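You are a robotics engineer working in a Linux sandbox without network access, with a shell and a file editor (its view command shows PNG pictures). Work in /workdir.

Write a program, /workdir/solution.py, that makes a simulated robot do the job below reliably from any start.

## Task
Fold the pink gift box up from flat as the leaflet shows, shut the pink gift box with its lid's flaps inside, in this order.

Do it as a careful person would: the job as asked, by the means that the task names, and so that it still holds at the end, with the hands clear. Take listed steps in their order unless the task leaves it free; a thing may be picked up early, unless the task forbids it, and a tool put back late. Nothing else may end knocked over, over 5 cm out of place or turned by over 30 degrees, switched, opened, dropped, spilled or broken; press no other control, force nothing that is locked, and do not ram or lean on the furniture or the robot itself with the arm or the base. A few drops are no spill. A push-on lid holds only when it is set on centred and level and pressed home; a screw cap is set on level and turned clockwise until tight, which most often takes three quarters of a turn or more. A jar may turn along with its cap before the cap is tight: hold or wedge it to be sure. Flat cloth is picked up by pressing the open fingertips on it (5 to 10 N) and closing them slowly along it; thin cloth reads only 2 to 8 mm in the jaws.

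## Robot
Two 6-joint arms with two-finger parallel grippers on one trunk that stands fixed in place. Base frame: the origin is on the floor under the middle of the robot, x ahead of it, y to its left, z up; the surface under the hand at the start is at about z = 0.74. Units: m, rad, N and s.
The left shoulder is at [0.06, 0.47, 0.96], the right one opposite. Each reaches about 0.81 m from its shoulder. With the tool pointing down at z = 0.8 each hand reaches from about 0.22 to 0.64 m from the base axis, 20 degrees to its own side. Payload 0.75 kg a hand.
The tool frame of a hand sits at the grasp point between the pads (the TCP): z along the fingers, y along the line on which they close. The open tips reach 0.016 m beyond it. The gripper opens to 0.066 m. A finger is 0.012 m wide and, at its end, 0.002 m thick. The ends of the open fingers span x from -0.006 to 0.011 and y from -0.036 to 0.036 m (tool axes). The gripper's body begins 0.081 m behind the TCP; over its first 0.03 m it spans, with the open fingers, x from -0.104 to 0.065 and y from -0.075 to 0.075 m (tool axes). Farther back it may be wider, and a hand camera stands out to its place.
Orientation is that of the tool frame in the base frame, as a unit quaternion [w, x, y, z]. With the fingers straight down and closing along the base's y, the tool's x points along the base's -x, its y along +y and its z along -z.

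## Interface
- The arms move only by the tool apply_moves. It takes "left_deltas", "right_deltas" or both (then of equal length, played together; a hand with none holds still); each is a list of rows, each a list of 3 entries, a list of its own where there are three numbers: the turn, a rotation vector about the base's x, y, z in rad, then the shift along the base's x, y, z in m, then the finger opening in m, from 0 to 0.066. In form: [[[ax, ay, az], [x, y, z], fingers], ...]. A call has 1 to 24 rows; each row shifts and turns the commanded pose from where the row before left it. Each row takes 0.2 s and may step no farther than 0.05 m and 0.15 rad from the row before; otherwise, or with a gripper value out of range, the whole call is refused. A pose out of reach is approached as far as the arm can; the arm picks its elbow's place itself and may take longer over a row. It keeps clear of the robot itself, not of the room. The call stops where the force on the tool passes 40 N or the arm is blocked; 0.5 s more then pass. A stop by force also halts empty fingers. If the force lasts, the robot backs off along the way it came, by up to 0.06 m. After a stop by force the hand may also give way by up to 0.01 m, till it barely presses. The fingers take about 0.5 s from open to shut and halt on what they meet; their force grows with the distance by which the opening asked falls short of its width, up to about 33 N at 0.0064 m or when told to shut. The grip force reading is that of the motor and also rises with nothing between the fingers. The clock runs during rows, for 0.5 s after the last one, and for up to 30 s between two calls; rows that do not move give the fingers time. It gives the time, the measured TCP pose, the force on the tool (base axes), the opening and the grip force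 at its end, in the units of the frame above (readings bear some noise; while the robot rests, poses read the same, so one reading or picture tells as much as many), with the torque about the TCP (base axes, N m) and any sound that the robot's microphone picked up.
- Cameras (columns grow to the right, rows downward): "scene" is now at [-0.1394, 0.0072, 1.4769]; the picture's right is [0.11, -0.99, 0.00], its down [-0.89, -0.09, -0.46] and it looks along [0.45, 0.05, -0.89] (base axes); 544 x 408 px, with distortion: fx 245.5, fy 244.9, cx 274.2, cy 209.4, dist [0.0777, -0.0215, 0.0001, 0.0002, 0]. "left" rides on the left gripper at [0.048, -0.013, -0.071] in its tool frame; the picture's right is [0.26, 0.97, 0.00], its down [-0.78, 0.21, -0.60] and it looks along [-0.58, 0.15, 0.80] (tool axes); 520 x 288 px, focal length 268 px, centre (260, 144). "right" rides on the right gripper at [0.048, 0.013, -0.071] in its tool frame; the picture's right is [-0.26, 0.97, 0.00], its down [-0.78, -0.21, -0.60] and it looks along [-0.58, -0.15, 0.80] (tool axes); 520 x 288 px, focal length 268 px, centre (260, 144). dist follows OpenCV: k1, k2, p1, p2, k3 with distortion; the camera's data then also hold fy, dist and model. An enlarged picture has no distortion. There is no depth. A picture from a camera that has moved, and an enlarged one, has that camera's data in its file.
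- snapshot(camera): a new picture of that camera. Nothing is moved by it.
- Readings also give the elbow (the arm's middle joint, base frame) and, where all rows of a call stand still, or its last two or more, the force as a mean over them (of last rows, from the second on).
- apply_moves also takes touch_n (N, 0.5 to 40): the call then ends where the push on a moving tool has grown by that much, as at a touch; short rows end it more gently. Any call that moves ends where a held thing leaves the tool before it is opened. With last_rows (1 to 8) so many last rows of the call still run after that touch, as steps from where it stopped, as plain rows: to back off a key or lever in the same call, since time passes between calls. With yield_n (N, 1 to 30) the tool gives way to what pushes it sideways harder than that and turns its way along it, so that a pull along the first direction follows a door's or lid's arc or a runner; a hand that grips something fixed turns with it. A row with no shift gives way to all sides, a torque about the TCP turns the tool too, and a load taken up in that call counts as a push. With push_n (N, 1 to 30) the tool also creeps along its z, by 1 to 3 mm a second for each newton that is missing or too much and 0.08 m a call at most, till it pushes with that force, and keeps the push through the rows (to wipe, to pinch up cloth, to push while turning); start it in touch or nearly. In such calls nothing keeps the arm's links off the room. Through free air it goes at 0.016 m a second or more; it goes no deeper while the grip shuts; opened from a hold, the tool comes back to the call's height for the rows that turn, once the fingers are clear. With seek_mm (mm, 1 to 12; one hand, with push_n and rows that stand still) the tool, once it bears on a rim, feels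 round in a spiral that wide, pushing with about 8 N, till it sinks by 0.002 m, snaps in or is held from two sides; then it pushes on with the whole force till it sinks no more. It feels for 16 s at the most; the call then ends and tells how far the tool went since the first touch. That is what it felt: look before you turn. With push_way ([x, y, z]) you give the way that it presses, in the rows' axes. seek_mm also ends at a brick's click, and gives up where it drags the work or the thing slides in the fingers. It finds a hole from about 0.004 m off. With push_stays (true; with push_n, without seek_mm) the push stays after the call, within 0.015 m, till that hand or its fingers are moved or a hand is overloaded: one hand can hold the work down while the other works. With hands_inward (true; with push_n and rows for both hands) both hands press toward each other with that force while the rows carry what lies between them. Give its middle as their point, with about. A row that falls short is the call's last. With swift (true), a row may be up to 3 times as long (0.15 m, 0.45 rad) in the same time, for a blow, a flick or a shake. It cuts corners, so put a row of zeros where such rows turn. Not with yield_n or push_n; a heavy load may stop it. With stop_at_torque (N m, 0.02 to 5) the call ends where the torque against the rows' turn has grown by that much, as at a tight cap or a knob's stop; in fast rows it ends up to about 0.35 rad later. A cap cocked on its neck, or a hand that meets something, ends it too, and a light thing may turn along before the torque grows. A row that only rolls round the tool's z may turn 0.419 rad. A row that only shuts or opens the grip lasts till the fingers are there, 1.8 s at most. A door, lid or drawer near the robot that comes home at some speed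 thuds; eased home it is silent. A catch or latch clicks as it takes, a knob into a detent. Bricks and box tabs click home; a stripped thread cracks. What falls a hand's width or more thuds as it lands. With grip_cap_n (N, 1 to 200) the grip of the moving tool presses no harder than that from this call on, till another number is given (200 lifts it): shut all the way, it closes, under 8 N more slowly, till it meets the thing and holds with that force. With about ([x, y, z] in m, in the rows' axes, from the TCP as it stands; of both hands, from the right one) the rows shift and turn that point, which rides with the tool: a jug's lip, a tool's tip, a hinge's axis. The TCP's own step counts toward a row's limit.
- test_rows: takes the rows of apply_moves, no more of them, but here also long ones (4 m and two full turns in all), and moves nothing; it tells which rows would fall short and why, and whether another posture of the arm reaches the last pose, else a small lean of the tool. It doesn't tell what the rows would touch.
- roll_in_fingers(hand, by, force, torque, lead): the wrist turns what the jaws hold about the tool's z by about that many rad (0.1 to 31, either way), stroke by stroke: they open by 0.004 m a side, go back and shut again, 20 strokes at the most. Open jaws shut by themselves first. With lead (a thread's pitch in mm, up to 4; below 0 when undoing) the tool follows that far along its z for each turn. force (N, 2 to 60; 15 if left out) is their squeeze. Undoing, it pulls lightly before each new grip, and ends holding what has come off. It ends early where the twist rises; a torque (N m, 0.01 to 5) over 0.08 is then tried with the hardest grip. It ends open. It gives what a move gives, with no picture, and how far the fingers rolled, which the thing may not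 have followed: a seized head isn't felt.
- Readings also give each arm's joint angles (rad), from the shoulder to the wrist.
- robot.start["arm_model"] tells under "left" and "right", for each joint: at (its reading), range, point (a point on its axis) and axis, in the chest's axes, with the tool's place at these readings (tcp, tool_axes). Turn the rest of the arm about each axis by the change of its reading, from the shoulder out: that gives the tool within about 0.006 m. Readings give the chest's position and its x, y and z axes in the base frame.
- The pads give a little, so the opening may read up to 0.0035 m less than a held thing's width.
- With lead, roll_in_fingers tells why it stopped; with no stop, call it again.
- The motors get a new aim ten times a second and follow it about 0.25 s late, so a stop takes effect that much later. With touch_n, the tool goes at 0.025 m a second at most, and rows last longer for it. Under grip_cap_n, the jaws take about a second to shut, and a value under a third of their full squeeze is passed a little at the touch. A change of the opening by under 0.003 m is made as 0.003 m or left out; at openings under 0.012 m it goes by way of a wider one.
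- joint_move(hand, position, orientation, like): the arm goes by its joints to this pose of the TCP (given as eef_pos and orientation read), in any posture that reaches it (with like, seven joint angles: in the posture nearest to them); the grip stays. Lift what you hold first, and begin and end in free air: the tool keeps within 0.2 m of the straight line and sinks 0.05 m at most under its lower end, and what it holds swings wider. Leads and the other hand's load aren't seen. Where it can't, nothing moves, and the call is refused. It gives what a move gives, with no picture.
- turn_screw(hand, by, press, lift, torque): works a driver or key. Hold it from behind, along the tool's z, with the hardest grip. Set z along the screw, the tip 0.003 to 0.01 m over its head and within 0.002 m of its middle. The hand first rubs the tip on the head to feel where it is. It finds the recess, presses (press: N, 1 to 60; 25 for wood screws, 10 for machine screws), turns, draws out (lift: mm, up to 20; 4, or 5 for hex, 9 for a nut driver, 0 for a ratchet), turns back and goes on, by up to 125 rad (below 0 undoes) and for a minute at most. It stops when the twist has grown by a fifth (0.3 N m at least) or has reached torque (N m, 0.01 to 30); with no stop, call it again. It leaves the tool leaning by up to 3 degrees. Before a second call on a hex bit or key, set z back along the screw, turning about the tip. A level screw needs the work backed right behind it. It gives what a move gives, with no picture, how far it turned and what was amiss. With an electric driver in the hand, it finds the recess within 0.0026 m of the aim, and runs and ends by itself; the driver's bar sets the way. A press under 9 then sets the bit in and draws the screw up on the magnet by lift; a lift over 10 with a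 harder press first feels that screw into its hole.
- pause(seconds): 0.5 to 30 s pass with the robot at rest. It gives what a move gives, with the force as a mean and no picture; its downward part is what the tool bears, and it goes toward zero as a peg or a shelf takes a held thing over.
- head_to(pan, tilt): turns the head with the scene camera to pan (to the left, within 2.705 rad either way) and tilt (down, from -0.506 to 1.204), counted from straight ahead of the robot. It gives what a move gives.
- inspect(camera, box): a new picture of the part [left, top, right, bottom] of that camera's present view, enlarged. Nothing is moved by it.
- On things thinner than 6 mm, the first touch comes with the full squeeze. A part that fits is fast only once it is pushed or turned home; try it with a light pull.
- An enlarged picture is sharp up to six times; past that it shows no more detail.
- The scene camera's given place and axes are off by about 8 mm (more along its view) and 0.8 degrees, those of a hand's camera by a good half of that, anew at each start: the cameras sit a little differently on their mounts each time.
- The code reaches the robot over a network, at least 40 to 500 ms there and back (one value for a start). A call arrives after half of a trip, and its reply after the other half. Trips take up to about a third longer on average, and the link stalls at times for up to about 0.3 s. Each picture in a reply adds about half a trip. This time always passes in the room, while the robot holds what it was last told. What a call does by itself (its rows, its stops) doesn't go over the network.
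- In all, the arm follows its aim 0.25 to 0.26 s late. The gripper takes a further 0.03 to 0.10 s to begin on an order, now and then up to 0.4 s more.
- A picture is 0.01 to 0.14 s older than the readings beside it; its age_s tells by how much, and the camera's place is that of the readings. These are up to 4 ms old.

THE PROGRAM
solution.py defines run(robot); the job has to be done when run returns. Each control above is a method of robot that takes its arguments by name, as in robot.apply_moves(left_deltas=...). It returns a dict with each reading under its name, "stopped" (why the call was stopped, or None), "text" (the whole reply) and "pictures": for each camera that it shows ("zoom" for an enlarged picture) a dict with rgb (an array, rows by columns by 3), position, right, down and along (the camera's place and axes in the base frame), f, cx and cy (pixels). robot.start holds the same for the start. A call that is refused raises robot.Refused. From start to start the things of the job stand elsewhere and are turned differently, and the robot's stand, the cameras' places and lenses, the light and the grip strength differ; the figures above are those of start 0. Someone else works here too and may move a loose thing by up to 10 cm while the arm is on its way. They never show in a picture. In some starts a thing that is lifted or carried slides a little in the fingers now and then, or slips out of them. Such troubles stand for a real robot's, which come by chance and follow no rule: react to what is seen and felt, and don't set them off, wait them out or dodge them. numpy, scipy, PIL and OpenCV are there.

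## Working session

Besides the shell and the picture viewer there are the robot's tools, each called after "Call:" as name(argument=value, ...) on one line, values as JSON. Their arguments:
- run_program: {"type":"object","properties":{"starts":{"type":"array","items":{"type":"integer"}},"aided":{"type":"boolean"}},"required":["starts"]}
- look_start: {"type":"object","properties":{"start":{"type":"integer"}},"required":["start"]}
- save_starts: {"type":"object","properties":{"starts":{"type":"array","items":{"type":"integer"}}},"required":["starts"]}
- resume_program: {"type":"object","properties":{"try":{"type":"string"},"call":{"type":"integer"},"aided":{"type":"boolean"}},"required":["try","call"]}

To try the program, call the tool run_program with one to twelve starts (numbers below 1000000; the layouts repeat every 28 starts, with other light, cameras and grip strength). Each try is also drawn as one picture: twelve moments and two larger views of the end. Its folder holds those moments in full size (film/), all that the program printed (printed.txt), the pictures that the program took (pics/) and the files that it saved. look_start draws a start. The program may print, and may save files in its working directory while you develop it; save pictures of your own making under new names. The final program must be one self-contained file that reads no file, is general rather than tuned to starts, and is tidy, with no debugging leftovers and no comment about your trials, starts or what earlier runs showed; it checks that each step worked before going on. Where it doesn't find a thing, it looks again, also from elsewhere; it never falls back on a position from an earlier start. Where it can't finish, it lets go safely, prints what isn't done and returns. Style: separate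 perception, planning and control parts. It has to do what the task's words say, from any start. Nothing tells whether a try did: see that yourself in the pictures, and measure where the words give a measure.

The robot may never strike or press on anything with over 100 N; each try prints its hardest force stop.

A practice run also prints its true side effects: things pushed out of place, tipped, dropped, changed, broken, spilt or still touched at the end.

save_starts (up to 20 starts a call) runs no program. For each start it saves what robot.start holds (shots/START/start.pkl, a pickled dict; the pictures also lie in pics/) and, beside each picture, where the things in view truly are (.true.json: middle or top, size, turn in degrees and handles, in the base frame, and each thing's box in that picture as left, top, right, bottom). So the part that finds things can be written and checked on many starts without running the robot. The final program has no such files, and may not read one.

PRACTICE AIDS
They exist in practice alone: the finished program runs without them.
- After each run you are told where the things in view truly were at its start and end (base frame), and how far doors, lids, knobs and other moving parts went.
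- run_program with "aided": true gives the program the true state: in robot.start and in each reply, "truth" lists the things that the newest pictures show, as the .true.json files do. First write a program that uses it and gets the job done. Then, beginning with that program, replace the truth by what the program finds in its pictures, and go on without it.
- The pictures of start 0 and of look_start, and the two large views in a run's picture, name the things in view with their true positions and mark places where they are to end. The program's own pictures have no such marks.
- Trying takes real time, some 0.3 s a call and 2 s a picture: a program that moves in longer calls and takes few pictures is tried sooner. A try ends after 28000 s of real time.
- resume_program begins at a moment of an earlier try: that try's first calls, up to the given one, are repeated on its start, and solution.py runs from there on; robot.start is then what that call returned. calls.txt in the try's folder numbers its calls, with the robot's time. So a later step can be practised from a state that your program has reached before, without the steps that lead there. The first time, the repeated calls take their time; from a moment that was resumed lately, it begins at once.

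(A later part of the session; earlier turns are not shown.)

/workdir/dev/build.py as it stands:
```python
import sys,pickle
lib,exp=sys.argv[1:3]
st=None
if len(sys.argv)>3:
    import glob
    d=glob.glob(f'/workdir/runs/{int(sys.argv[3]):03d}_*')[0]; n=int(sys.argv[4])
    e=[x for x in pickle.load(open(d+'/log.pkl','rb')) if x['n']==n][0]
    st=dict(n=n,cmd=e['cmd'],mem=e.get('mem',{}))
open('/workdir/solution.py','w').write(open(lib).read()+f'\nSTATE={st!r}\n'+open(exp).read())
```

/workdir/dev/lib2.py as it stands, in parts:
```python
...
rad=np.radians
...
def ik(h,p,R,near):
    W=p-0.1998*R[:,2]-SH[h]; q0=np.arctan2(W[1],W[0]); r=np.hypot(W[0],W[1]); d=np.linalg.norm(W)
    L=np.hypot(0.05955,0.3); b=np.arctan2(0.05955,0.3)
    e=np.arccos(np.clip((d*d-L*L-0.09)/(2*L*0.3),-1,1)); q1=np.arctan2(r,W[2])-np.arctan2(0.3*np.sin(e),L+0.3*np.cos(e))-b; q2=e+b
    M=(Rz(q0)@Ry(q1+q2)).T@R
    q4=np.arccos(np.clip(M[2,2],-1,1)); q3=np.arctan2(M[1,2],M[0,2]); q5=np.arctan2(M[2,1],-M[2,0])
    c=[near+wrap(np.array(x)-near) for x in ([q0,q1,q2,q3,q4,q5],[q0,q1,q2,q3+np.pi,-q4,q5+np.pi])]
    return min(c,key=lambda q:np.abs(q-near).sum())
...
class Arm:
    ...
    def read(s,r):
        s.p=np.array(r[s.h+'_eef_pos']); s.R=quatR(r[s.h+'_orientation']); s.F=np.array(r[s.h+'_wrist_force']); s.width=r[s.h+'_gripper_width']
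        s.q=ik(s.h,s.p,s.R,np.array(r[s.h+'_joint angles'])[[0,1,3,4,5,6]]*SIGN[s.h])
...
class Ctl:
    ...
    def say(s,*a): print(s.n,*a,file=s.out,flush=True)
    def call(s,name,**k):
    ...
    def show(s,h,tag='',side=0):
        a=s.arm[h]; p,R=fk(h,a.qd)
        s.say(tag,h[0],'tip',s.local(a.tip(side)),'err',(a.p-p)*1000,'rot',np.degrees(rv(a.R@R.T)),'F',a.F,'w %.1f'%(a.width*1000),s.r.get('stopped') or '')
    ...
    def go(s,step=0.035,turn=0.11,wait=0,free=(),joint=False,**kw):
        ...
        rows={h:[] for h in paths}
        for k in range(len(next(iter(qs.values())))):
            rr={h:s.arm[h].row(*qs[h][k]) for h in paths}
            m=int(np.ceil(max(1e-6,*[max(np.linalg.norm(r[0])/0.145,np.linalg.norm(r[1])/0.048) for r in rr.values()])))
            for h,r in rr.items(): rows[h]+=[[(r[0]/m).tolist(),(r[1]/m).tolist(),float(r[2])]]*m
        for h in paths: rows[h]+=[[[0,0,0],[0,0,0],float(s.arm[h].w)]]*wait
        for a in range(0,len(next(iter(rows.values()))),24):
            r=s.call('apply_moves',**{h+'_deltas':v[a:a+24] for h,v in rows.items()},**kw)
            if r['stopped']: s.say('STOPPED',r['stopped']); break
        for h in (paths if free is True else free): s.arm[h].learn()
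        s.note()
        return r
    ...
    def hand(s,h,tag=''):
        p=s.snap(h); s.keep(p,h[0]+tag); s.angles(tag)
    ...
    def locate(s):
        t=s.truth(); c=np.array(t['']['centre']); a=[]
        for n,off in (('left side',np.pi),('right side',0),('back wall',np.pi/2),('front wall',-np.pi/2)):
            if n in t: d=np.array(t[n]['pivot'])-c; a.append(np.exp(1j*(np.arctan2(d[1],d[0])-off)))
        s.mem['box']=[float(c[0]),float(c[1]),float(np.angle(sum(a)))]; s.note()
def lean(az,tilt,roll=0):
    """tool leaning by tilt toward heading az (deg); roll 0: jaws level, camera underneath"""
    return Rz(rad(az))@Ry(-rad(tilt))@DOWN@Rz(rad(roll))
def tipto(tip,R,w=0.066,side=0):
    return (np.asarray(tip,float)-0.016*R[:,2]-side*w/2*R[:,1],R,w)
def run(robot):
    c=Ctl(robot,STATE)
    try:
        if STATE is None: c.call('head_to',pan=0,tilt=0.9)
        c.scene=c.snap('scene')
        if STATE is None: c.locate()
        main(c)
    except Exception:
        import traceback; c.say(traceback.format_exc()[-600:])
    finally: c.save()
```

View /tmp/m.png

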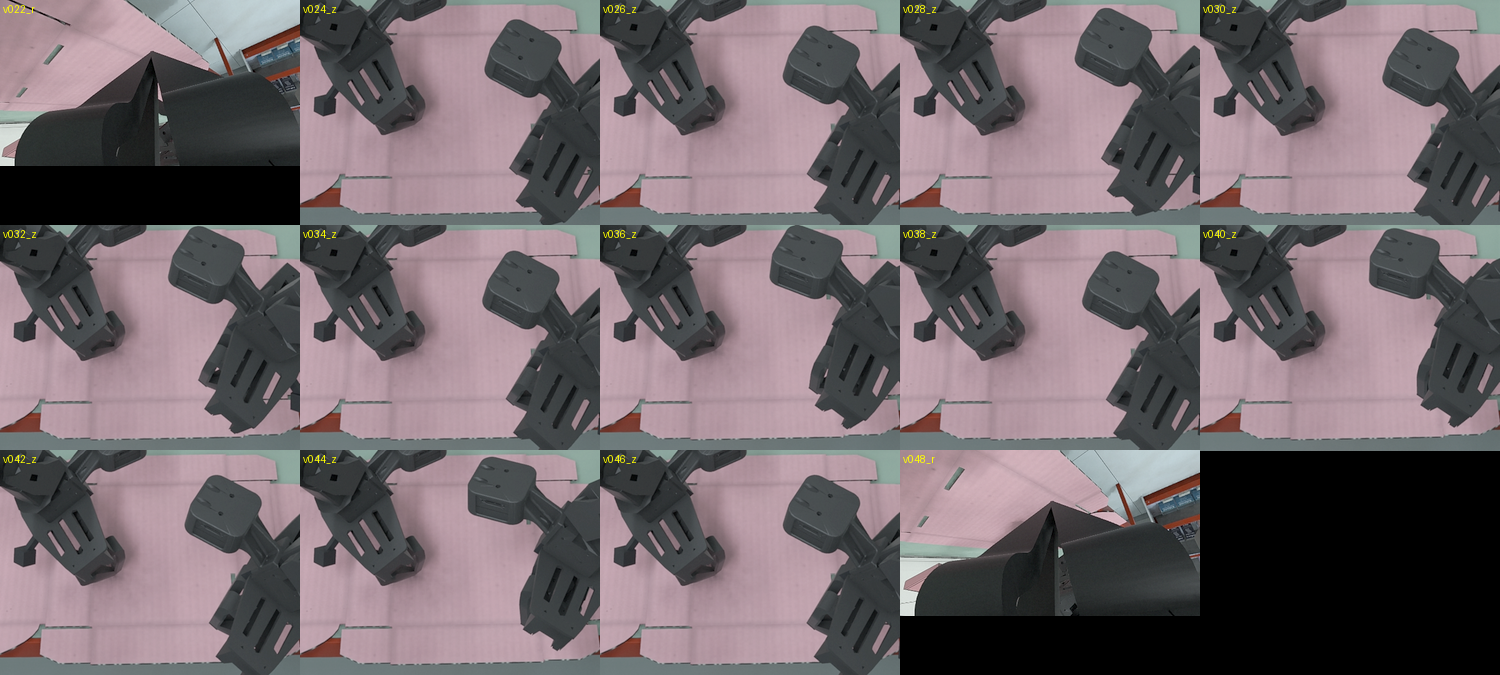

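```bash
cd /workdir; python3 - <<'EOF'
s=open('dev/lib2.py').read()
s=s.replace("""            if r['stopped']: s.say('STOPPED',r['stopped']); break
""","""            if r['stopped']: s.say('STOPPED',r['stopped']); break
            if 'out of reach' in r['text']: raise ValueError('reach')
""")
s=s.replace("traceback.format_exc()[-600:]","traceback.format_exc()[-300:]")
open('dev/lib2.py','w').write(s)
EOF
cat > dev/e8.py <<'EOF'
import re
def main(c):
    a=c.arm['right']
    for az,tilt,roll in ((50,0,0),(90,0,0),(0,0,0),(60,40,0),(90,40,0),(30,30,0),(45,45,-90),(0,30,-90),(0,30,90),(90,60,0)):
        R=lean(az,tilt,roll)
        try: c.go(right=tipto([0.40,-0.1,0.88],R),joint=True,free=True)
        except ValueError as e: c.say(az,tilt,roll,e); break
        res=[]
        for z in (0.72,0.745,0.78,0.82,0.86):
            rows=[[[0,0,0],[0,0,(z-0.88)/2],0.066]]*2+[[[0,0,0],[-0.0125,0,0],0.066]]*22
            t=c.robot.test_rows(right_deltas=rows)['text']; c.n+=1
            m=re.search(r'rows? (\d+)',t)
            res.append((z,round(0.40-0.0125*(int(m.group(1))-2),3) if m else None))
        c.say(az,tilt,roll,res,t[:150] if az==60 else '')
EOF
python3 dev/build.py dev/lib2.py dev/e8.py
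```

```text
(no output)
```

Call:
run_program(starts=[0], aided=true)

```text
start 0: the program ran to its end; ended at 55 s after 64 calls; force stops 0; side effects: none; picture: runs/011_start0/film.png
truly, at the start (base frame, m): pink gift box middle [0.471, 0.002, 0.741], turned -1.0 degrees; pink gift box left front ear middle [0.356, -0.096, 0.741], turned to -0.0 degrees (shut 90.0, open 0.0); pink gift box inner wall middle [0.468, -0.146, 0.741], turned to 0.0 degrees (shut 90.0, open 0.0); pink gift box wall top middle [0.468, -0.122, 0.741], turned to -0.0 degrees (shut 90.0, open 0.0); pink gift box left back ear middle [0.36, 0.102, 0.741], turned to 0.0 degrees (shut 90.0, open 0.0); pink gift box front wall middle [0.469, -0.097, 0.741], turned to -0.0 degrees (shut 90.0, open 0.0); pink gift box left lid wing middle [0.372, 0.198, 0.741], turned to 0.0 degrees (shut 90.0, open 0.0); pink gift box left side middle [0.358, 0.004, 0.741], turned to 0.0 degrees (shut 90.0, open 0.0); pink gift box back wall middle [0.473, 0.1, 0.741], turned to -0.0 degrees (shut 90.0, open 0.0); pink gift box lid middle [0.475, 0.193, 0.741], turned to 0.0 degrees (shut 90.0, open 0.0); pink gift box right front ear middle [0.582, -0.101, 0.741], turned to -0.0 degrees (shut 90.0, open 0.0); pink gift box lid flap middle [0.477, 0.281, 0.741], turned to 0.0 degrees (shut 90.0, open 0.0); pink gift box right side middle [0.584, -0.001, 0.741], turned to 0.0 degrees (shut 90.0, open 0.0); pink gift box right back ear middle [0.586, 0.097, 0.741], turned to 0.0 degrees (shut 90.0, open 0.0); pink gift box right lid wing middle [0.579, 0.193, 0.741], turned to 0.0 degrees (shut 90.0, open 0.0); leaflet middle [0.743, -0.09, 0.873], turned -89.0 degrees
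truly, at the end (base frame, m): pink gift box middle [0.471, 0.002, 0.741], turned -1.0 degrees; pink gift box left front ear middle [0.356, -0.096, 0.741], turned to -0.0 degrees (shut 90.0, open 0.0); pink gift box wall top middle [0.468, -0.122, 0.741], turned to -0.0 degrees (shut 90.0, open 0.0); pink gift box inner wall middle [0.468, -0.146, 0.741], turned to 0.0 degrees (shut 90.0, open 0.0); pink gift box front wall middle [0.469, -0.097, 0.741], turned to -0.0 degrees (shut 90.0, open 0.0); pink gift box left side middle [0.358, 0.004, 0.741], turned to 0.0 degrees (shut 90.0, open 0.0); pink gift box right front ear middle [0.582, -0.101, 0.741], turned to -0.0 degrees (shut 90.0, open 0.0); pink gift box left back ear middle [0.36, 0.102, 0.741], turned to 0.0 degrees (shut 90.0, open 0.0); pink gift box right side middle [0.584, -0.001, 0.741], turned to 0.0 degrees (shut 90.0, open 0.0); pink gift box left lid wing middle [0.372, 0.198, 0.741], turned to 0.0 degrees (shut 90.0, open 0.0); pink gift box back wall middle [0.473, 0.1, 0.741], turned to -0.0 degrees (shut 90.0, open 0.0); pink gift box lid middle [0.475, 0.193, 0.741], turned to 0.0 degrees (shut 90.0, open 0.0); pink gift box right back ear middle [0.586, 0.097, 0.741], turned to 0.0 degrees (shut 90.0, open 0.0); pink gift box lid flap middle [0.477, 0.281, 0.741], turned to 0.0 degrees (shut 90.0, open 0.0); leaflet middle [0.743, -0.09, 0.873], turned -89.0 degrees; pink gift box right lid wing middle [0.579, 0.193, 0.741], turned to 0.0 degrees (shut 90.0, open 0.0)
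truly, parts that move: pink gift box left front ear turns from 90 (shut) to 0 (open) degrees: -0 at the start, -0 to -0 on the way, -0 at the end; pink gift box inner wall turns from 90 (shut) to 0 (open) degrees: 0 at the start, 0 to 0 on the way, 0 at the end; pink gift box wall top turns from 90 (shut) to 0 (open) degrees: -0 at the start, -0 to -0 on the way, -0 at the end; pink gift box left back ear turns from 90 (shut) to 0 (open) degrees: 0 at the start, 0 to 0 on the way, 0 at the end; pink gift box front wall turns from 90 (shut) to 0 (open) degrees: -0 at the start, -0 to -0 on the way, -0 at the end; pink gift box left lid wing turns from 90 (shut) to 0 (open) degrees: 0 at the start, 0 to 0 on the way, 0 at the end; pink gift box left side turns from 90 (shut) to 0 (open) degrees: 0 at the start, 0 to 0 on the way, 0 at the end; pink gift box back wall turns from 90 (shut) to 0 (open) degrees: -0 at the start, -0 to -0 on the way, -0 at the end
```

```bash
cd /workdir; dev/o
```

```text
8 50 0 0 [(0.72, 0.238), (0.745, 0.225), (0.78, 0.225), (0.82, 0.2), (0.86, None)] 
14 90 0 0 [(0.72, 0.238), (0.745, 0.225), (0.78, 0.213), (0.82, None), (0.86, None)] 
20 0 0 0 [(0.72, 0.238), (0.745, 0.2), (0.78, 0.188), (0.82, 0.175), (0.86, None)] 
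26 60 40 0 [(0.72, 0.275), (0.745, 0.275), (0.78, 0.263), (0.82, 0.263), (0.86, 0.263)] right hand would fall short: row 13, 14, 15, 16, 17, 18, 19, 20 (row 13: the arm can't take that pose from this posture; short by 0.008 m and 0.0 rad;
32 90 40 0 [(0.72, 0.238), (0.745, 0.238), (0.78, 0.225), (0.82, 0.213), (0.86, None)] 
38 30 30 0 [(0.72, 0.275), (0.745, 0.275), (0.78, 0.238), (0.82, 0.2), (0.86, None)] 
44 45 45 -90 [(0.72, 0.413), (0.745, 0.413), (0.78, 0.413), (0.82, 0.413), (0.86, None)] 
50 0 30 -90 [(0.72, 0.238), (0.745, 0.238), (0.78, 0.225), (0.82, None), (0.86, None)] 
57 0 30 90 [(0.72, 0.413), (0.745, 0.413), (0.78, 0.413), (0.82, 0.4), (0.86, 0.375)] 
64 90 60 0 [(0.72, 0.25), (0.745, 0.238), (0.78, 0.238), (0.82, 0.225), (0.86, None)] 
```

```bash
cd /workdir; cat > dev/t5.py <<'EOF'
exec(open('/workdir/dev/lib2.py').read())
import glob
np.set_printoptions(precision=2)
L=pickle.load(open('runs/011_start0/log.pkl','rb'))
for e in L:
    if e['name']=='apply_moves': print(e['n'],np.array(e['cmd']['right']['qd']),np.array(e['r']['right_joint angles'])[[0,1,3,4,5,6]])
q=np.array([.8,.3,2,0,.5,0])
for x in (0.4,0.35,0.3,0.275,0.25):
    q=ik('right',*tipto([x,-0.1,0.78],lean(60,40,0))[:2],q); print(x,q)
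L=pickle.load(open('runs/010_start0/log.pkl','rb'))
print(L[1]['cmd']['right']['qd'],L[1]['r']['right_joint angles'],L[0]['cmd']['right']['qd'])
EOF
python3 dev/t5.py
```

```text
3 [ 0.83  0.58  1.27  0.    1.29 -0.05] [ 0.82  0.59  1.27  0.01  1.3  -0.05]
9 [ 0.83  0.58  1.27  0.    1.29 -0.74] [ 0.83  0.59  1.24  0.01  1.32 -0.75]
15 [0.83 0.58 1.27 0.   1.29 0.83] [ 0.83  0.57  1.3  -0.02  1.26  0.83]
21 [ 0.75  0.26  1.99  0.74  0.29 -0.96] [ 0.74  0.26  1.98  0.77  0.31 -0.98]
27 [ 0.6   0.38  1.81  0.9   0.74 -1.59] [ 0.6   0.38  1.8   0.86  0.74 -1.54]
33 [ 0.91  0.31  1.83 -0.37  0.54  0.66] [ 0.91  0.29  1.84 -0.34  0.51  0.62]
39 [ 0.85  0.24  2.08 -0.85  0.06 -0.68] [ 0.84  0.24  2.05 -0.32  0.09 -1.22]
45 [ 1.01  0.41  1.66 -0.59  0.86 -0.21] [ 1.01  0.41  1.67 -1.13  0.81  0.32]
51 [ 1.01  0.41  1.66 -0.59  0.86  2.93] [ 1.03  0.4   1.67 -0.65  0.9   2.23]
52 [ 1.01  0.41  1.66 -0.59  0.86  2.93] [ 1.03  0.4   1.65 -0.64  0.92  2.98]
58 [ 0.49  0.44  1.95  1.51  0.87 -2.23] [ 0.67  0.43  1.87  0.77  0.83 -0.36]
59 [ 0.49  0.44  1.95  1.51  0.87 -2.23] [ 0.48  0.46  1.96  1.49  0.86 -2.2 ]
0.4 [ 0.75  0.51  2.03 -1.21 -0.21  0.97]
0.35 [ 0.85  0.45  2.17 -0.67 -0.21  0.5 ]
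0.3 [ 0.97  0.39  2.29 -0.2  -0.24  0.14]
0.275 [ 1.04  0.37  2.34 -0.01 -0.27  0.01]
0.25 [ 1.12  0.35  2.38  0.16 -0.3  -0.1 ]
[1.1480119905024875, 0.41225755177996737, 2.178923356385617, 0.4211932021989009, -0.1588984956071906, -0.3391463599273443] [1.07, 0.461, 0.0, 2.028, 0.548, 0.03, -0.496] [0.8681625934556809, 0.5954615487091033, 1.6585400542337312, 0.0043627996125525925, 0.4512663541984826, -0.008006300811660427]
```

```bash
cd /workdir; cat > dev/e7.py <<'EOF'
def main(c):
    P,V=c.P,c.V; L,Rr=c.arm['left'],c.arm['right']; c.locate()
    RL=lean(-60,20); RR=lean(0,40,-90); sd=-np.sign(RR[2,1])
    T=lambda x,y,z: tipto(P(x,y,z),RR,0.066,sd)
    c.go(left=tipto(P(0,90,50),RL),right=T(-160,-50,50),joint=True,free=True,wait=2); c.show('left'); c.show('right','',sd)
    c.go(left=tipto(P(0,90,20),RL),right=T(-160,-50,-15),free=True); c.show('left'); c.show('right','',sd)
    c.go(left=tipto(P(0,90,7),RL),right=T(-128,-50,-15),step=0.005)
    L.push=np.array([0,0,-12]); c.go(left=(None,)); c.show('left'); c.show('right','',sd); c.hand('right')
    def arc(a,r=34): return T(-91.5-r*np.cos(rad(a)),-50,r*np.sin(rad(a)))
    for a0,a1 in ((0,20),(0,40),(0,60),(0,90),(20,110),(40,130)):
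        c.go(right=[arc(a) for a in range(a0,a1+1,10)],step=0.008); c.show('right','',sd); c.hand('right')
        c.go(right=[arc(a) for a in range(a1,-1,-10)],step=0.008); c.hand('right')
    c.call('pause',seconds=20); c.hand('right')
EOF
python3 dev/build.py dev/lib2.py dev/e7.py 9 16
```

```text
(no output)
```

Call:
resume_program(try="runs/009_start0", call=16, aided=true)

```text
start 0: the program ran to its end; ended at 21 s after 3 calls; force stops 0; side effects: none; picture: runs/012_start0/film.png
truly, at the start (base frame, m): pink gift box middle [0.471, 0.002, 0.741], turned -1.0 degrees; pink gift box left front ear middle [0.356, -0.096, 0.741], turned to -0.0 degrees (shut 90.0, open 0.0); pink gift box inner wall middle [0.468, -0.146, 0.741], turned to 0.0 degrees (shut 90.0, open 0.0); pink gift box wall top middle [0.468, -0.122, 0.741], turned to -0.0 degrees (shut 90.0, open 0.0); pink gift box left back ear middle [0.36, 0.102, 0.741], turned to 0.0 degrees (shut 90.0, open 0.0); pink gift box front wall middle [0.469, -0.097, 0.741], turned to -0.0 degrees (shut 90.0, open 0.0); pink gift box left lid wing middle [0.372, 0.198, 0.741], turned to 0.0 degrees (shut 90.0, open 0.0); pink gift box left side middle [0.358, 0.004, 0.741], turned to 0.0 degrees (shut 90.0, open 0.0); pink gift box back wall middle [0.473, 0.1, 0.741], turned to -0.0 degrees (shut 90.0, open 0.0); pink gift box lid middle [0.475, 0.193, 0.741], turned to 0.0 degrees (shut 90.0, open 0.0); pink gift box right front ear middle [0.582, -0.101, 0.741], turned to -0.0 degrees (shut 90.0, open 0.0); pink gift box lid flap middle [0.477, 0.281, 0.741], turned to 0.0 degrees (shut 90.0, open 0.0); pink gift box right side middle [0.584, -0.001, 0.741], turned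 to 0.0 degrees (shut 90.0, open 0.0); pink gift box right back ear middle [0.586, 0.097, 0.741], turned to 0.0 degrees (shut 90.0, open 0.0); pink gift box right lid wing middle [0.579, 0.193, 0.741], turned to 0.0 degrees (shut 90.0, open 0.0); leaflet middle [0.743, -0.09, 0.873], turned -89.0 degrees
truly, at the end (base frame, m): pink gift box middle [0.425, 0.004, 0.741], turned 1.0 degrees; pink gift box back wall middle [0.424, 0.102, 0.741], turned to 0.0 degrees (shut 90.0, open 0.0); pink gift box left front ear middle [0.313, -0.098, 0.742], turned to 0.0 degrees (shut 90.0, open 0.0); pink gift box left side middle [0.311, 0.002, 0.742], turned to 0.3 degrees (shut 90.0, open 0.0); pink gift box lid middle [0.422, 0.195, 0.742], turned to 0.0 degrees (shut 90.0, open 0.0); pink gift box left back ear middle [0.311, 0.1, 0.742], turned to 0.0 degrees (shut 90.0, open 0.0); pink gift box right back ear middle [0.536, 0.103, 0.742], turned to 0.2 degrees (shut 90.0, open 0.0); pink gift box left lid wing middle [0.319, 0.197, 0.742], turned to 0.6 degrees (shut 90.0, open 0.0); pink gift box right lid wing middle [0.526, 0.199, 0.742], turned to 0.2 degrees (shut 90.0, open 0.0); pink gift box right side middle [0.538, 0.005, 0.742], turned to 0.1 degrees (shut 90.0, open 0.0); pink gift box front wall middle [0.426, -0.095, 0.742], turned to 0.0 degrees (shut 90.0, open 0.0); pink gift box wall top middle [0.426, -0.12, 0.742], turned to -0.0 degrees (shut 90.0, open 0.0); pink gift box inner wall middle [0.426, -0.144, 0.742], turned to -0.0 degrees (shut 90.0, open 0.0); pink gift box lid flap middle [0.421, 0.283, 0.742], turned to 0.0 degrees (shut 90.0, open 0.0); pink gift box right front ear middle [0.539, -0.095, 0.742], turned to 0.0 degrees (shut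 90.0, open 0.0); leaflet middle [0.743, -0.09, 0.873], turned -89.0 degrees
truly, parts that move: pink gift box left front ear turns from 90 (shut) to 0 (open) degrees: -0 at the start, -0 to -0 on the way, 0 at the end; pink gift box inner wall turns from 90 (shut) to 0 (open) degrees: 0 at the start, 0 to 0 on the way, -0 at the end; pink gift box wall top turns from 90 (shut) to 0 (open) degrees: -0 at the start, -0 to -0 on the way, -0 at the end; pink gift box left back ear turns from 90 (shut) to 0 (open) degrees: 0 at the start, 0 to 0 on the way, 0 at the end; pink gift box front wall turns from 90 (shut) to 0 (open) degrees: -0 at the start, -0 to -0 on the way, 0 at the end; pink gift box left lid wing turns from 90 (shut) to 0 (open) degrees: 0 at the start, 0 to 0.6 on the way, 0.6 at the end; pink gift box left side turns from 90 (shut) to 0 (open) degrees: 0 at the start, 0 to 0.3 on the way, 0.3 at the end; pink gift box back wall turns from 90 (shut) to 0 (open) degrees: -0 at the start, -0 to -0 on the way, 0 at the end
```

```bash
cd /workdir; dev/o
```

```text
18 l tip [2.6 94.8 47.1] err [2.5 4.6 -2.8] rot [0.9 0.1 1.3] F [-6.1 6.7 1.2] w 65.9 
18 r tip [-158.3 -44.3 55.3] err [1.4 5.2 5.3] rot [1.2 -0.4 0.9] F [1.5 9.1 -5.1] w 65.9 
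19 !! right hand out of reach, approached as far as the arm can: row 1 (row 1: the arm would meet the robot's body; short by 0.012 m and 0.017 rad)
19 ),free=True); c.show('left'); c.show('right','',sd)
 ~~~~^^^^^^^^^^^^^^^^^^^^^^^^^^^^^^^^^^^^^^^^^^^^^^^^^^^^^^^^^^^
 File "solution.py", line 120, in go
 if 'out of reach' in r['text']: raise ValueError('reach')
 ^^^^^^^^^^^^^^^^^^^^^^^^^
ValueError: reach
```

```bash
cd /workdir; sed -i 's/RR=lean(0,40,-90)/RR=lean(0,27,-90)/; s/T(-160,/T(-147,/g' dev/e7.py; python3 dev/build.py dev/lib2.py dev/e7.py 9 16
```

```text
(no output)
```

Call:
resume_program(try="runs/009_start0", call=16, aided=true)

```text
start 0: the program ran to its end; ended at 79 s after 32 calls; force stops 0; side effects: gift box is still touched; gift box left side is still touched; picture: runs/013_start0/film.png
truly, at the start (base frame, m): pink gift box middle [0.471, 0.002, 0.741], turned -1.0 degrees; pink gift box left front ear middle [0.356, -0.096, 0.741], turned to -0.0 degrees (shut 90.0, open 0.0); pink gift box inner wall middle [0.468, -0.146, 0.741], turned to 0.0 degrees (shut 90.0, open 0.0); pink gift box wall top middle [0.468, -0.122, 0.741], turned to -0.0 degrees (shut 90.0, open 0.0); pink gift box left back ear middle [0.36, 0.102, 0.741], turned to 0.0 degrees (shut 90.0, open 0.0); pink gift box front wall middle [0.469, -0.097, 0.741], turned to -0.0 degrees (shut 90.0, open 0.0); pink gift box left lid wing middle [0.372, 0.198, 0.741], turned to 0.0 degrees (shut 90.0, open 0.0); pink gift box left side middle [0.358, 0.004, 0.741], turned to 0.0 degrees (shut 90.0, open 0.0); pink gift box back wall middle [0.473, 0.1, 0.741], turned to -0.0 degrees (shut 90.0, open 0.0); pink gift box lid middle [0.475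, 0.193, 0.741], turned to 0.0 degrees (shut 90.0, open 0.0); pink gift box right front ear middle [0.582, -0.101, 0.741], turned to -0.0 degrees (shut 90.0, open 0.0); pink gift box lid flap middle [0.477, 0.281, 0.741], turned to 0.0 degrees (shut 90.0, open 0.0); pink gift box right side middle [0.584, -0.001, 0.741], turned to 0.0 degrees (shut 90.0, open 0.0); pink gift box right back ear middle [0.586, 0.097, 0.741], turned to 0.0 degrees (shut 90.0, open 0.0); pink gift box right lid wing middle [0.579, 0.193, 0.741], turned to 0.0 degrees (shut 90.0, open 0.0); leaflet middle [0.743, -0.09, 0.873], turned -89.0 degrees
truly, at the end (base frame, m): pink gift box middle [0.438, 0.01, 0.741], turned 5.0 degrees; pink gift box back wall middle [0.43, 0.107, 0.742], turned to 0.2 degrees (shut 90.0, open 0.0); pink gift box left front ear middle [0.334, -0.1, 0.742], turned to 0.1 degrees (shut 90.0, open 0.0); pink gift box left side middle [0.325, 0.0, 0.741], turned to -0.1 degrees (shut 90.0, open 0.0); pink gift box left back ear middle [0.317, 0.097, 0.742], turned to 1.3 degrees (shut 90.0, open 0.0); pink gift box lid middle [0.422, 0.2, 0.742], turned to -0.2 degrees (shut 90.0, open 0.0); pink gift box front wall middle [0.446, -0.088, 0.742], turned to 0.1 degrees (shut 90.0, open 0.0); pink gift box right back ear middle [0.542, 0.116, 0.742], turned to 1.3 degrees (shut 90.0, open 0.0); pink gift box wall top middle [0.448, -0.113, 0.742], turned to -0.0 degrees (shut 90.0, open 0.0); pink gift box left lid wing middle [0.319, 0.194, 0.742], turned to 0.5 degrees (shut 90.0, open 0.0); pink gift box inner wall middle [0.45, -0.138, 0.742], turned to -0.0 degrees (shut 90.0, open 0.0); pink gift box right side middle [0.551, 0.019, 0.742], turned to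 0.1 degrees (shut 90.0, open 0.0); pink gift box right lid wing middle [0.525, 0.212, 0.742], turned to 0.2 degrees (shut 90.0, open 0.0); pink gift box lid flap middle [0.415, 0.288, 0.741], turned to 0.0 degrees (shut 90.0, open 0.0); pink gift box right front ear middle [0.559, -0.081, 0.742], turned to -0.0 degrees (shut 90.0, open 0.0); leaflet middle [0.743, -0.09, 0.873], turned -89.0 degrees
truly, parts that move: pink gift box left front ear turns from 90 (shut) to 0 (open) degrees: -0 at the start, -0 to 0.1 on the way, 0.1 at the end; pink gift box inner wall turns from 90 (shut) to 0 (open) degrees: 0 at the start, 0 to 0 on the way, -0 at the end; pink gift box wall top turns from 90 (shut) to 0 (open) degrees: -0 at the start, -0 to -0 on the way, -0 at the end; pink gift box left back ear turns from 90 (shut) to 0 (open) degrees: 0 at the start, 0 to 11.5 on the way, 1.3 at the end; pink gift box front wall turns from 90 (shut) to 0 (open) degrees: -0 at the start, -0 to 0.1 on the way, 0.1 at the end; pink gift box left lid wing turns from 90 (shut) to 0 (open) degrees: 0 at the start, 0 to 0.6 on the way, 0.5 at the end; pink gift box left side turns from 90 (shut) to 0 (open) degrees: 0 at the start, -0.1 to 7.4 on the way, -0.1 at the end; pink gift box back wall turns from 90 (shut) to 0 (open) degrees: -0 at the start, -0 to 12.8 on the way, 0.2 at the end
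```

```bash
cd /workdir; dev/o
```

```text
18 l tip [2.8 95.8 47.4] err [2.6 5.5 -2.5] rot [1.1 -0.4 0.9] F [-6. 6.8 1.2] w 65.9 
18 r tip [-145. -48.3 53.] err [1.8 1.6 3.1] rot [0.4 -0.2 0.1] F [2.4 8. -4.4] w 65.9 
19 l tip [-1.5 91.7 18.5] err [-1.4 1.7 -1.4] rot [0.2 0.4 -0.1] F [1.7 -0.2 4.1] w 65.9 
19 r tip [-147. -53.3 -16.2] err [0. -3. -1.2] rot [-0.6 0.1 0.] F [-3. -7.3 3.1] w 65.9 
21 l tip [-0.9 90.2 6.2] err [-0.9 0.3 -0.8] rot [-0.3 0.4 0.4] F [1.5 -0.3 16.9] w 65.9 
21 r tip [-126.3 -50.5 -15.4] err [1.6 -0.6 -0.4] rot [0.3 0. 0.2] F [-2.9 -6.6 2.9] w 65.9 
22 box [0.431, 0.005, 0.741] 2.0 0 
23 r tip [-126. -47.2 8.9] err [-2.5 2.6 -2.8] rot [0.6 0.1 0.1] F [0.1 1.8 -7.7] w 65.9 
24 box [0.431, 0.006, 0.753] 2.0 9 BW=9 LBE=8 LS=5 RBE=8
26 box [0.431, 0.005, 0.747] 2.0 4 BW=4 LBE=4 LS=4 RBE=4
27 r tip [-127.5 -49.2 15.9] err [-9.8 1.5 -6.2] rot [-0.6 0.4 1.4] F [-4.6 -2.3 -9.] w 65.9 
28 box [0.432, 0.006, 0.755] 2.0 10 BW=10 LBE=9 LS=6 RBE=9
30 box [0.432, 0.005, 0.745] 2.0 3 BW=3 LBE=2 LS=3 RBE=3
31 r tip [-118.9 -48.5 23.4] err [-10.2 2.3 -6.3] rot [-0.8 0.6 1.4] F [-5.4 -3.5 -7.7] w 65.9 
32 box [0.438, 0.011, 0.758] 5.0 13 BW=13 LBE=12 LS=7 RBE=12
34 box [0.438, 0.01, 0.741] 5.0 0 LBE=1 LS=2 RBE=1
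35 r tip [-88.8 -48.9 33.1] err [2.5 0.8 -0.8] rot [0.4 -0.3 -0.2] F [-4.7 -7.5 3.2] w 65.9 
36 box [0.438, 0.009, 0.741] 5.0 0 LBE=1 LS=2 RBE=1
38 box [0.438, 0.009, 0.741] 5.0 0 LBE=1 RBE=1
39 r tip [-78.6 -49.6 30.8] err [1.1 0.2 -1.1] rot [0.3 -0.2 -0.2] F [-5.2 -9.4 2.6] w 65.9 
40 box [0.438, 0.009, 0.741] 5.0 0 LBE=1 RBE=1
42 box [0.438, 0.009, 0.741] 5.0 0 LBE=1 RBE=1
43 r tip [-67.9 -49.7 24.3] err [1.7 0.1 -1.8] rot [0.1 -0.1 -0.6] F [-4.3 -8.6 3.6] w 65.9 
44 box [0.438, 0.009, 0.741] 5.0 0 LBE=1 RBE=1
46 box [0.438, 0.009, 0.741] 5.0 0 LBE=1 RBE=1
48 box [0.438, 0.01, 0.741] 5.0 0 LBE=1 RBE=1
```

```bash
cd /workdir && ls && ls dev runs && cat dev/lib2.py && cat dev/build.py dev/o
```

```text
dev
pics
runs
shots
solution.py
start0
dev:
akin.py
build.py
e1.py
e2.py
e3.py
e4.py
e5.py
e6.py
e7.py
e8.py
geo0.py
kin.py
lib0.py
lib1.py
lib2.py
o
plot.py
rect.py
sheet.py
t1.py
t2.py
t3.py
t4.py
t5.py

runs:
002_start1
003_start0
004_start0
005_start0
006_start0
007_start0
008_start0
009_start0
010_start0
011_start0
012_start0
013_start0
import numpy as np, pickle, cv2, time
from scipy.spatial.transform import Rotation as Rot
np.set_printoptions(precision=1,suppress=True,linewidth=200)
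HANDS=('left','right')
SIGN={'left':np.array([-1,1,1,-1,1,-1.]),'right':np.ones(6)}
SH={'left':np.array([0.06,0.47,0.96]),'right':np.array([0.06,-0.47,0.96])}
LO=np.array([-3.05,-1.81,0.26,-3.0,-1.8,-3.0]); HI=np.array([3.05,1.21,3.1,3.0,2.17,3.0])
PLAY=np.array([0.003,0.015,0.007,0,0,0]); KP=np.array([60,300,230,60,100,20.])
def Ry(a): c,s=np.cos(a),np.sin(a); return np.array([[c,0,s],[0,1,0],[-s,0,c]])
def Rz(a): c,s=np.cos(a),np.sin(a); return np.array([[c,-s,0],[s,c,0],[0,0,1]])
def quatR(q): return Rot.from_quat([q[1],q[2],q[3],q[0]]).as_matrix()
def rv(R): return Rot.from_matrix(R).as_rotvec()
def Rv(v): return Rot.from_rotvec(np.asarray(v,float)).as_matrix()
def unit(v): v=np.asarray(v,float); return v/np.linalg.norm(v)
def frame(z,y):
    z=unit(z); y=np.asarray(y,float); y=unit(y-z*(y@z)); return np.c_[np.cross(y,z),y,z]
def wrap(a): return (a+np.pi)%(2*np.pi)-np.pi
rad=np.radians
DOWN=frame([0,0,-1],[0,1,0])
def fk(h,q,jac=False):
    R0=Rz(q[0]); R1=R0@Ry(q[1]); E=SH[h]+R1@[0.05955,0,0.3]; R2=R1@Ry(q[2]); W=E+R2@[0,0,0.3]
    R3=R2@Rz(q[3]); R4=R3@Ry(q[4]); R=R4@Rz(q[5]); p=W+R[:,2]*0.1998
    if not jac: return p,R
    ax=[R0[:,2],R0[:,1],R0[:,1],R2[:,2],R3[:,1],R[:,2]]; pt=[SH[h],SH[h],E,W,W,W]
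    return p,R,np.array([np.r_[np.cross(a,p-o),a] for a,o in zip(ax,pt)]).T
def ik(h,p,R,near):
    W=p-0.1998*R[:,2]-SH[h]; q0=np.arctan2(W[1],W[0]); r=np.hypot(W[0],W[1]); d=np.linalg.norm(W)
    L=np.hypot(0.05955,0.3); b=np.arctan2(0.05955,0.3)
    e=np.arccos(np.clip((d*d-L*L-0.09)/(2*L*0.3),-1,1)); q1=np.arctan2(r,W[2])-np.arctan2(0.3*np.sin(e),L+0.3*np.cos(e))-b; q2=e+b
    M=(Rz(q0)@Ry(q1+q2)).T@R
    q4=np.arccos(np.clip(M[2,2],-1,1)); q3=np.arctan2(M[1,2],M[0,2]); q5=np.arctan2(M[2,1],-M[2,0])
    c=[near+wrap(np.array(x)-near) for x in ([q0,q1,q2,q3,q4,q5],[q0,q1,q2,q3+np.pi,-q4,q5+np.pi])]
    return min(c,key=lambda q:np.abs(q-near).sum())
def ok(q): return bool(np.all(q>LO) and np.all(q<HI))
class Arm:
    def __init__(s,h,r):
        s.h=h; s.read(r); s.qc=s.q.copy(); s.s=np.zeros(6); s.b=np.zeros(6); s.w=0.066; s.qd=s.q.copy(); s.push=np.zeros(3); s.load=np.zeros(6)
    def read(s,r):
        s.p=np.array(r[s.h+'_eef_pos']); s.R=quatR(r[s.h+'_orientation']); s.F=np.array(r[s.h+'_wrist_force']); s.width=r[s.h+'_gripper_width']
        s.q=ik(s.h,s.p,s.R,np.array(r[s.h+'_joint angles'])[[0,1,3,4,5,6]]*SIGN[s.h])
    def learn(s):
        s.b=s.q-s.qc+PLAY*s.s+s.load
    def row(s,qd,w):
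        load=fk(s.h,qd,True)[2][:3].T@s.push/KP
        gap=qd+load-(s.qc-PLAY*s.s+s.b)
        s.s=np.where(np.abs(gap)>0.0012,np.sign(gap),s.s)
        s.load=load; qc=qd+load-s.b+PLAY*s.s
        (p0,R0),(p1,R1)=fk(s.h,s.qc),fk(s.h,qc)
        s.qc=qc; s.qd=qd; s.w=w
        return rv(R1@R0.T),p1-p0,w
    def tip(s,side): return s.p+0.016*s.R[:,2]+side*s.width/2*s.R[:,1]
class Ctl:
    def __init__(s,robot,state=None):
        s.robot=robot; s.r=robot.start; s.log=[]; s.n=0; s.out=open('out.txt','w')
        s.arm={h:Arm(h,s.r) for h in HANDS}; s.mem={}
        if state:
            s.n=state['n']; s.mem=state.get('mem',{})
            for h in HANDS: s.arm[h].__dict__.update({k:(np.array(v) if isinstance(v,list) else v) for k,v in state['cmd'][h].items()})
    def say(s,*a): print(s.n,*a,file=s.out,flush=True)
    def call(s,name,**k):
        r=getattr(s.robot,name)(**k); s.n+=1
        if 'left_eef_pos' in r:
            s.r=r
            for a in s.arm.values(): a.read(r)
        s.last=r
        s.log.append(dict(n=s.n,name=name,args=k,r={a:b for a,b in r.items() if a!='pictures'},cmd=None)); s.note()
        for l in r['text'].split('\n'):
            if any(w in l for w in ('reach','sound','heard','click','stopp','short','block','thud')): s.say('!!',l)
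        return r
    def note(s):
        s.log[-1]['cmd']={h:{k:(getattr(a,k).tolist() if k!='w' else a.w) for k in ('qc','s','b','w','qd','push','load')} for h,a in s.arm.items()}; s.log[-1]['mem']=dict(s.mem)
    def save(s): pickle.dump(s.log,open('log.pkl','wb'))
    def show(s,h,tag='',side=0):
        a=s.arm[h]; p,R=fk(h,a.qd)
        s.say(tag,h[0],'tip',s.local(a.tip(side)),'err',(a.p-p)*1000,'rot',np.degrees(rv(a.R@R.T)),'F',a.F,'w %.1f'%(a.width*1000),s.r.get('stopped') or '')
    def P(s,x,y,z):
        B=s.mem['box']; return np.array([B[0],B[1],0.74])+Rz(B[2])@np.array([x,y,z])/1000
    def V(s,*v): return Rz(s.mem['box'][2])@np.array(v,float)
    def local(s,p):
        B=s.mem['box']; return Rz(B[2]).T@(p-[B[0],B[1],0.74])*1000
    def go(s,step=0.035,turn=0.11,wait=0,free=(),joint=False,**kw):
        paths={h:kw.pop(h) for h in HANDS if h in kw}
        paths={h:(p if isinstance(p,list) else [p]) for h,p in paths.items()}
        cur={h:(s.arm[h].qd,s.arm[h].w) for h in paths}; qs={h:[] for h in paths}
        for i in range(max(len(p) for p in paths.values())):
            seg={}
            for h,p in paths.items():
                w=p[min(i,len(p)-1)]; w=list(w)+[None]*(3-len(w)); p0,R0=fk(h,cur[h][0])
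                seg[h]=(p0,R0,p0 if w[0] is None else np.array(w[0],float),R0 if w[1] is None else w[1],cur[h][1] if w[2] is None else w[2])
            if joint:
                goal={}
                for h,(p0,R0,p1,R1,w) in seg.items():
                    c=[wrap(ik(h,p1,R1,np.array([0,0.4,1.6,a,b,0]))) for a,b in ((0,1),(0,-1),(2,1),(-2,1),(2,-1),(-2,-1))]
                    c=[q for q in c if ok(q)]
                    if not c: raise ValueError(f'{h} unreachable {p1} {wrap(ik(h,p1,R1,cur[h][0]))}')
                    goal[h]=min(c,key=lambda q:np.abs(q-cur[h][0]).sum()+3*(q[4]<0)+abs(q[3]))
                n=1
                for h in paths:
                    T=[fk(h,cur[h][0]+(goal[h]-cur[h][0])*k/20) for k in range(21)]
                    n=max(n,int(np.ceil(20*max(max(np.linalg.norm(a[0]-b[0])/step,np.linalg.norm(rv(a[1]@b[1].T))/turn) for a,b in zip(T,T[1:])))),int(np.abs(goal[h]-cur[h][0]).max()/0.2))
                for h in paths:
                    qs[h]+=[(cur[h][0]+(goal[h]-cur[h][0])*k/n,seg[h][4]) for k in range(1,n+1)]; cur[h]=qs[h][-1]
                continue
            n=max(1,*[int(np.ceil(max(np.linalg.norm(g[2]-g[0])/step,np.linalg.norm(rv(g[3]@g[1].T))/turn)-1e-6)) for g in seg.values()])
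            for h,(p0,R0,p1,R1,w) in seg.items():
                d=rv(R1@R0.T)
                for k in range(1,n+1):
                    q=ik(h,p0+(p1-p0)*k/n,Rv(d*k/n)@R0,cur[h][0])
                    if not ok(q): raise ValueError(f'{h} limit {q} at {p1}')
                    cur[h]=(q,w); qs[h].append(cur[h])
        rows={h:[] for h in paths}
        for k in range(len(next(iter(qs.values())))):
            rr={h:s.arm[h].row(*qs[h][k]) for h in paths}
            m=int(np.ceil(max(1e-6,*[max(np.linalg.norm(r[0])/0.145,np.linalg.norm(r[1])/0.048) for r in rr.values()])))
            for h,r in rr.items(): rows[h]+=[[(r[0]/m).tolist(),(r[1]/m).tolist(),float(r[2])]]*m
        for h in paths: rows[h]+=[[[0,0,0],[0,0,0],float(s.arm[h].w)]]*wait
        for a in range(0,len(next(iter(rows.values()))),24):
            r=s.call('apply_moves',**{h+'_deltas':v[a:a+24] for h,v in rows.items()},**kw)
            if r['stopped']: s.say('STOPPED',r['stopped']); break
            if 'out of reach' in r['text']: raise ValueError('reach')
        for h in (paths if free is True else free): s.arm[h].learn()
        s.note()
        return r
    def snap(s,cam): return s.call('snapshot',camera=cam)['pictures'][cam]
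    def truth(s): return {x['name'].replace('pink gift box','').strip():x for x in (s.last.get('truth') or [])}
    def zoom(s,P,half=0.15,tag=''):
        p=s.scene
        d=np.array(P)-p['position']; z=d@p['along']
        u,v=p['cx']+p['f']*(d@p['right'])/z, p['cy']+p['f']*(d@p['down'])/z; k=p['f']*half/z
        r=s.call('inspect',camera='scene',box=[int(u-k),int(v-k*.75),int(u+k),int(v+k*.75)])
        s.keep(r['pictures']['zoom'],'z'+tag); s.angles(tag)
    def keep(s,p,tag):
        s.log[-1]['pic']=p; s.log[-1]['tag']=tag; cv2.imwrite(f'v{s.n:03d}_{tag}.png',p['rgb'][...,::-1])
    def hand(s,h,tag=''):
        p=s.snap(h); s.keep(p,h[0]+tag); s.angles(tag)
    def angles(s,tag=''):
        t=s.truth(); ab=lambda n:''.join(w[0] for w in n.split()).upper() if ' ' in n else n
        s.say(tag,'box',*((t['']['centre'],t['']['yaw'],t[''].get('tilt')) if '' in t else ()),' '.join(f"{ab(n)}={x['now']:.0f}" for n,x in sorted(t.items()) if 'now' in x and abs(x['now'])>0.6))
    def locate(s):
        t=s.truth(); c=np.array(t['']['centre']); a=[]
        for n,off in (('left side',np.pi),('right side',0),('back wall',np.pi/2),('front wall',-np.pi/2)):
            if n in t: d=np.array(t[n]['pivot'])-c; a.append(np.exp(1j*(np.arctan2(d[1],d[0])-off)))
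        s.mem['box']=[float(c[0]),float(c[1]),float(np.angle(sum(a)))]; s.note()
def lean(az,tilt,roll=0):
    """tool leaning by tilt toward heading az (deg); roll 0: jaws level, camera underneath"""
    return Rz(rad(az))@Ry(-rad(tilt))@DOWN@Rz(rad(roll))
def tipto(tip,R,w=0.066,side=0):
    return (np.asarray(tip,float)-0.016*R[:,2]-side*w/2*R[:,1],R,w)
def run(robot):
    c=Ctl(robot,STATE)
    try:
        if STATE is None: c.call('head_to',pan=0,tilt=0.9)
        c.scene=c.snap('scene')
        if STATE is None: c.locate()
        main(c)
    except Exception:
        import traceback; c.say(traceback.format_exc()[-300:])
    finally: c.save()
import sys,pickle
lib,exp=sys.argv[1:3]
st=None
if len(sys.argv)>3:
    import glob
    d=glob.glob(f'/workdir/runs/{int(sys.argv[3]):03d}_*')[0]; n=int(sys.argv[4])
    e=[x for x in pickle.load(open(d+'/log.pkl','rb')) if x['n']==n][0]
    st=dict(n=n,cmd=e['cmd'],mem=e.get('mem',{}))
open('/workdir/solution.py','w').write(open(lib).read()+f'\nSTATE={st!r}\n'+open(exp).read())
#!/bin/bash
cat $(ls -d /workdir/runs/* | tail -1)/out.txt | sed 's/  */ /g;s/\[ /[/g;s/ \]/]/g'
```

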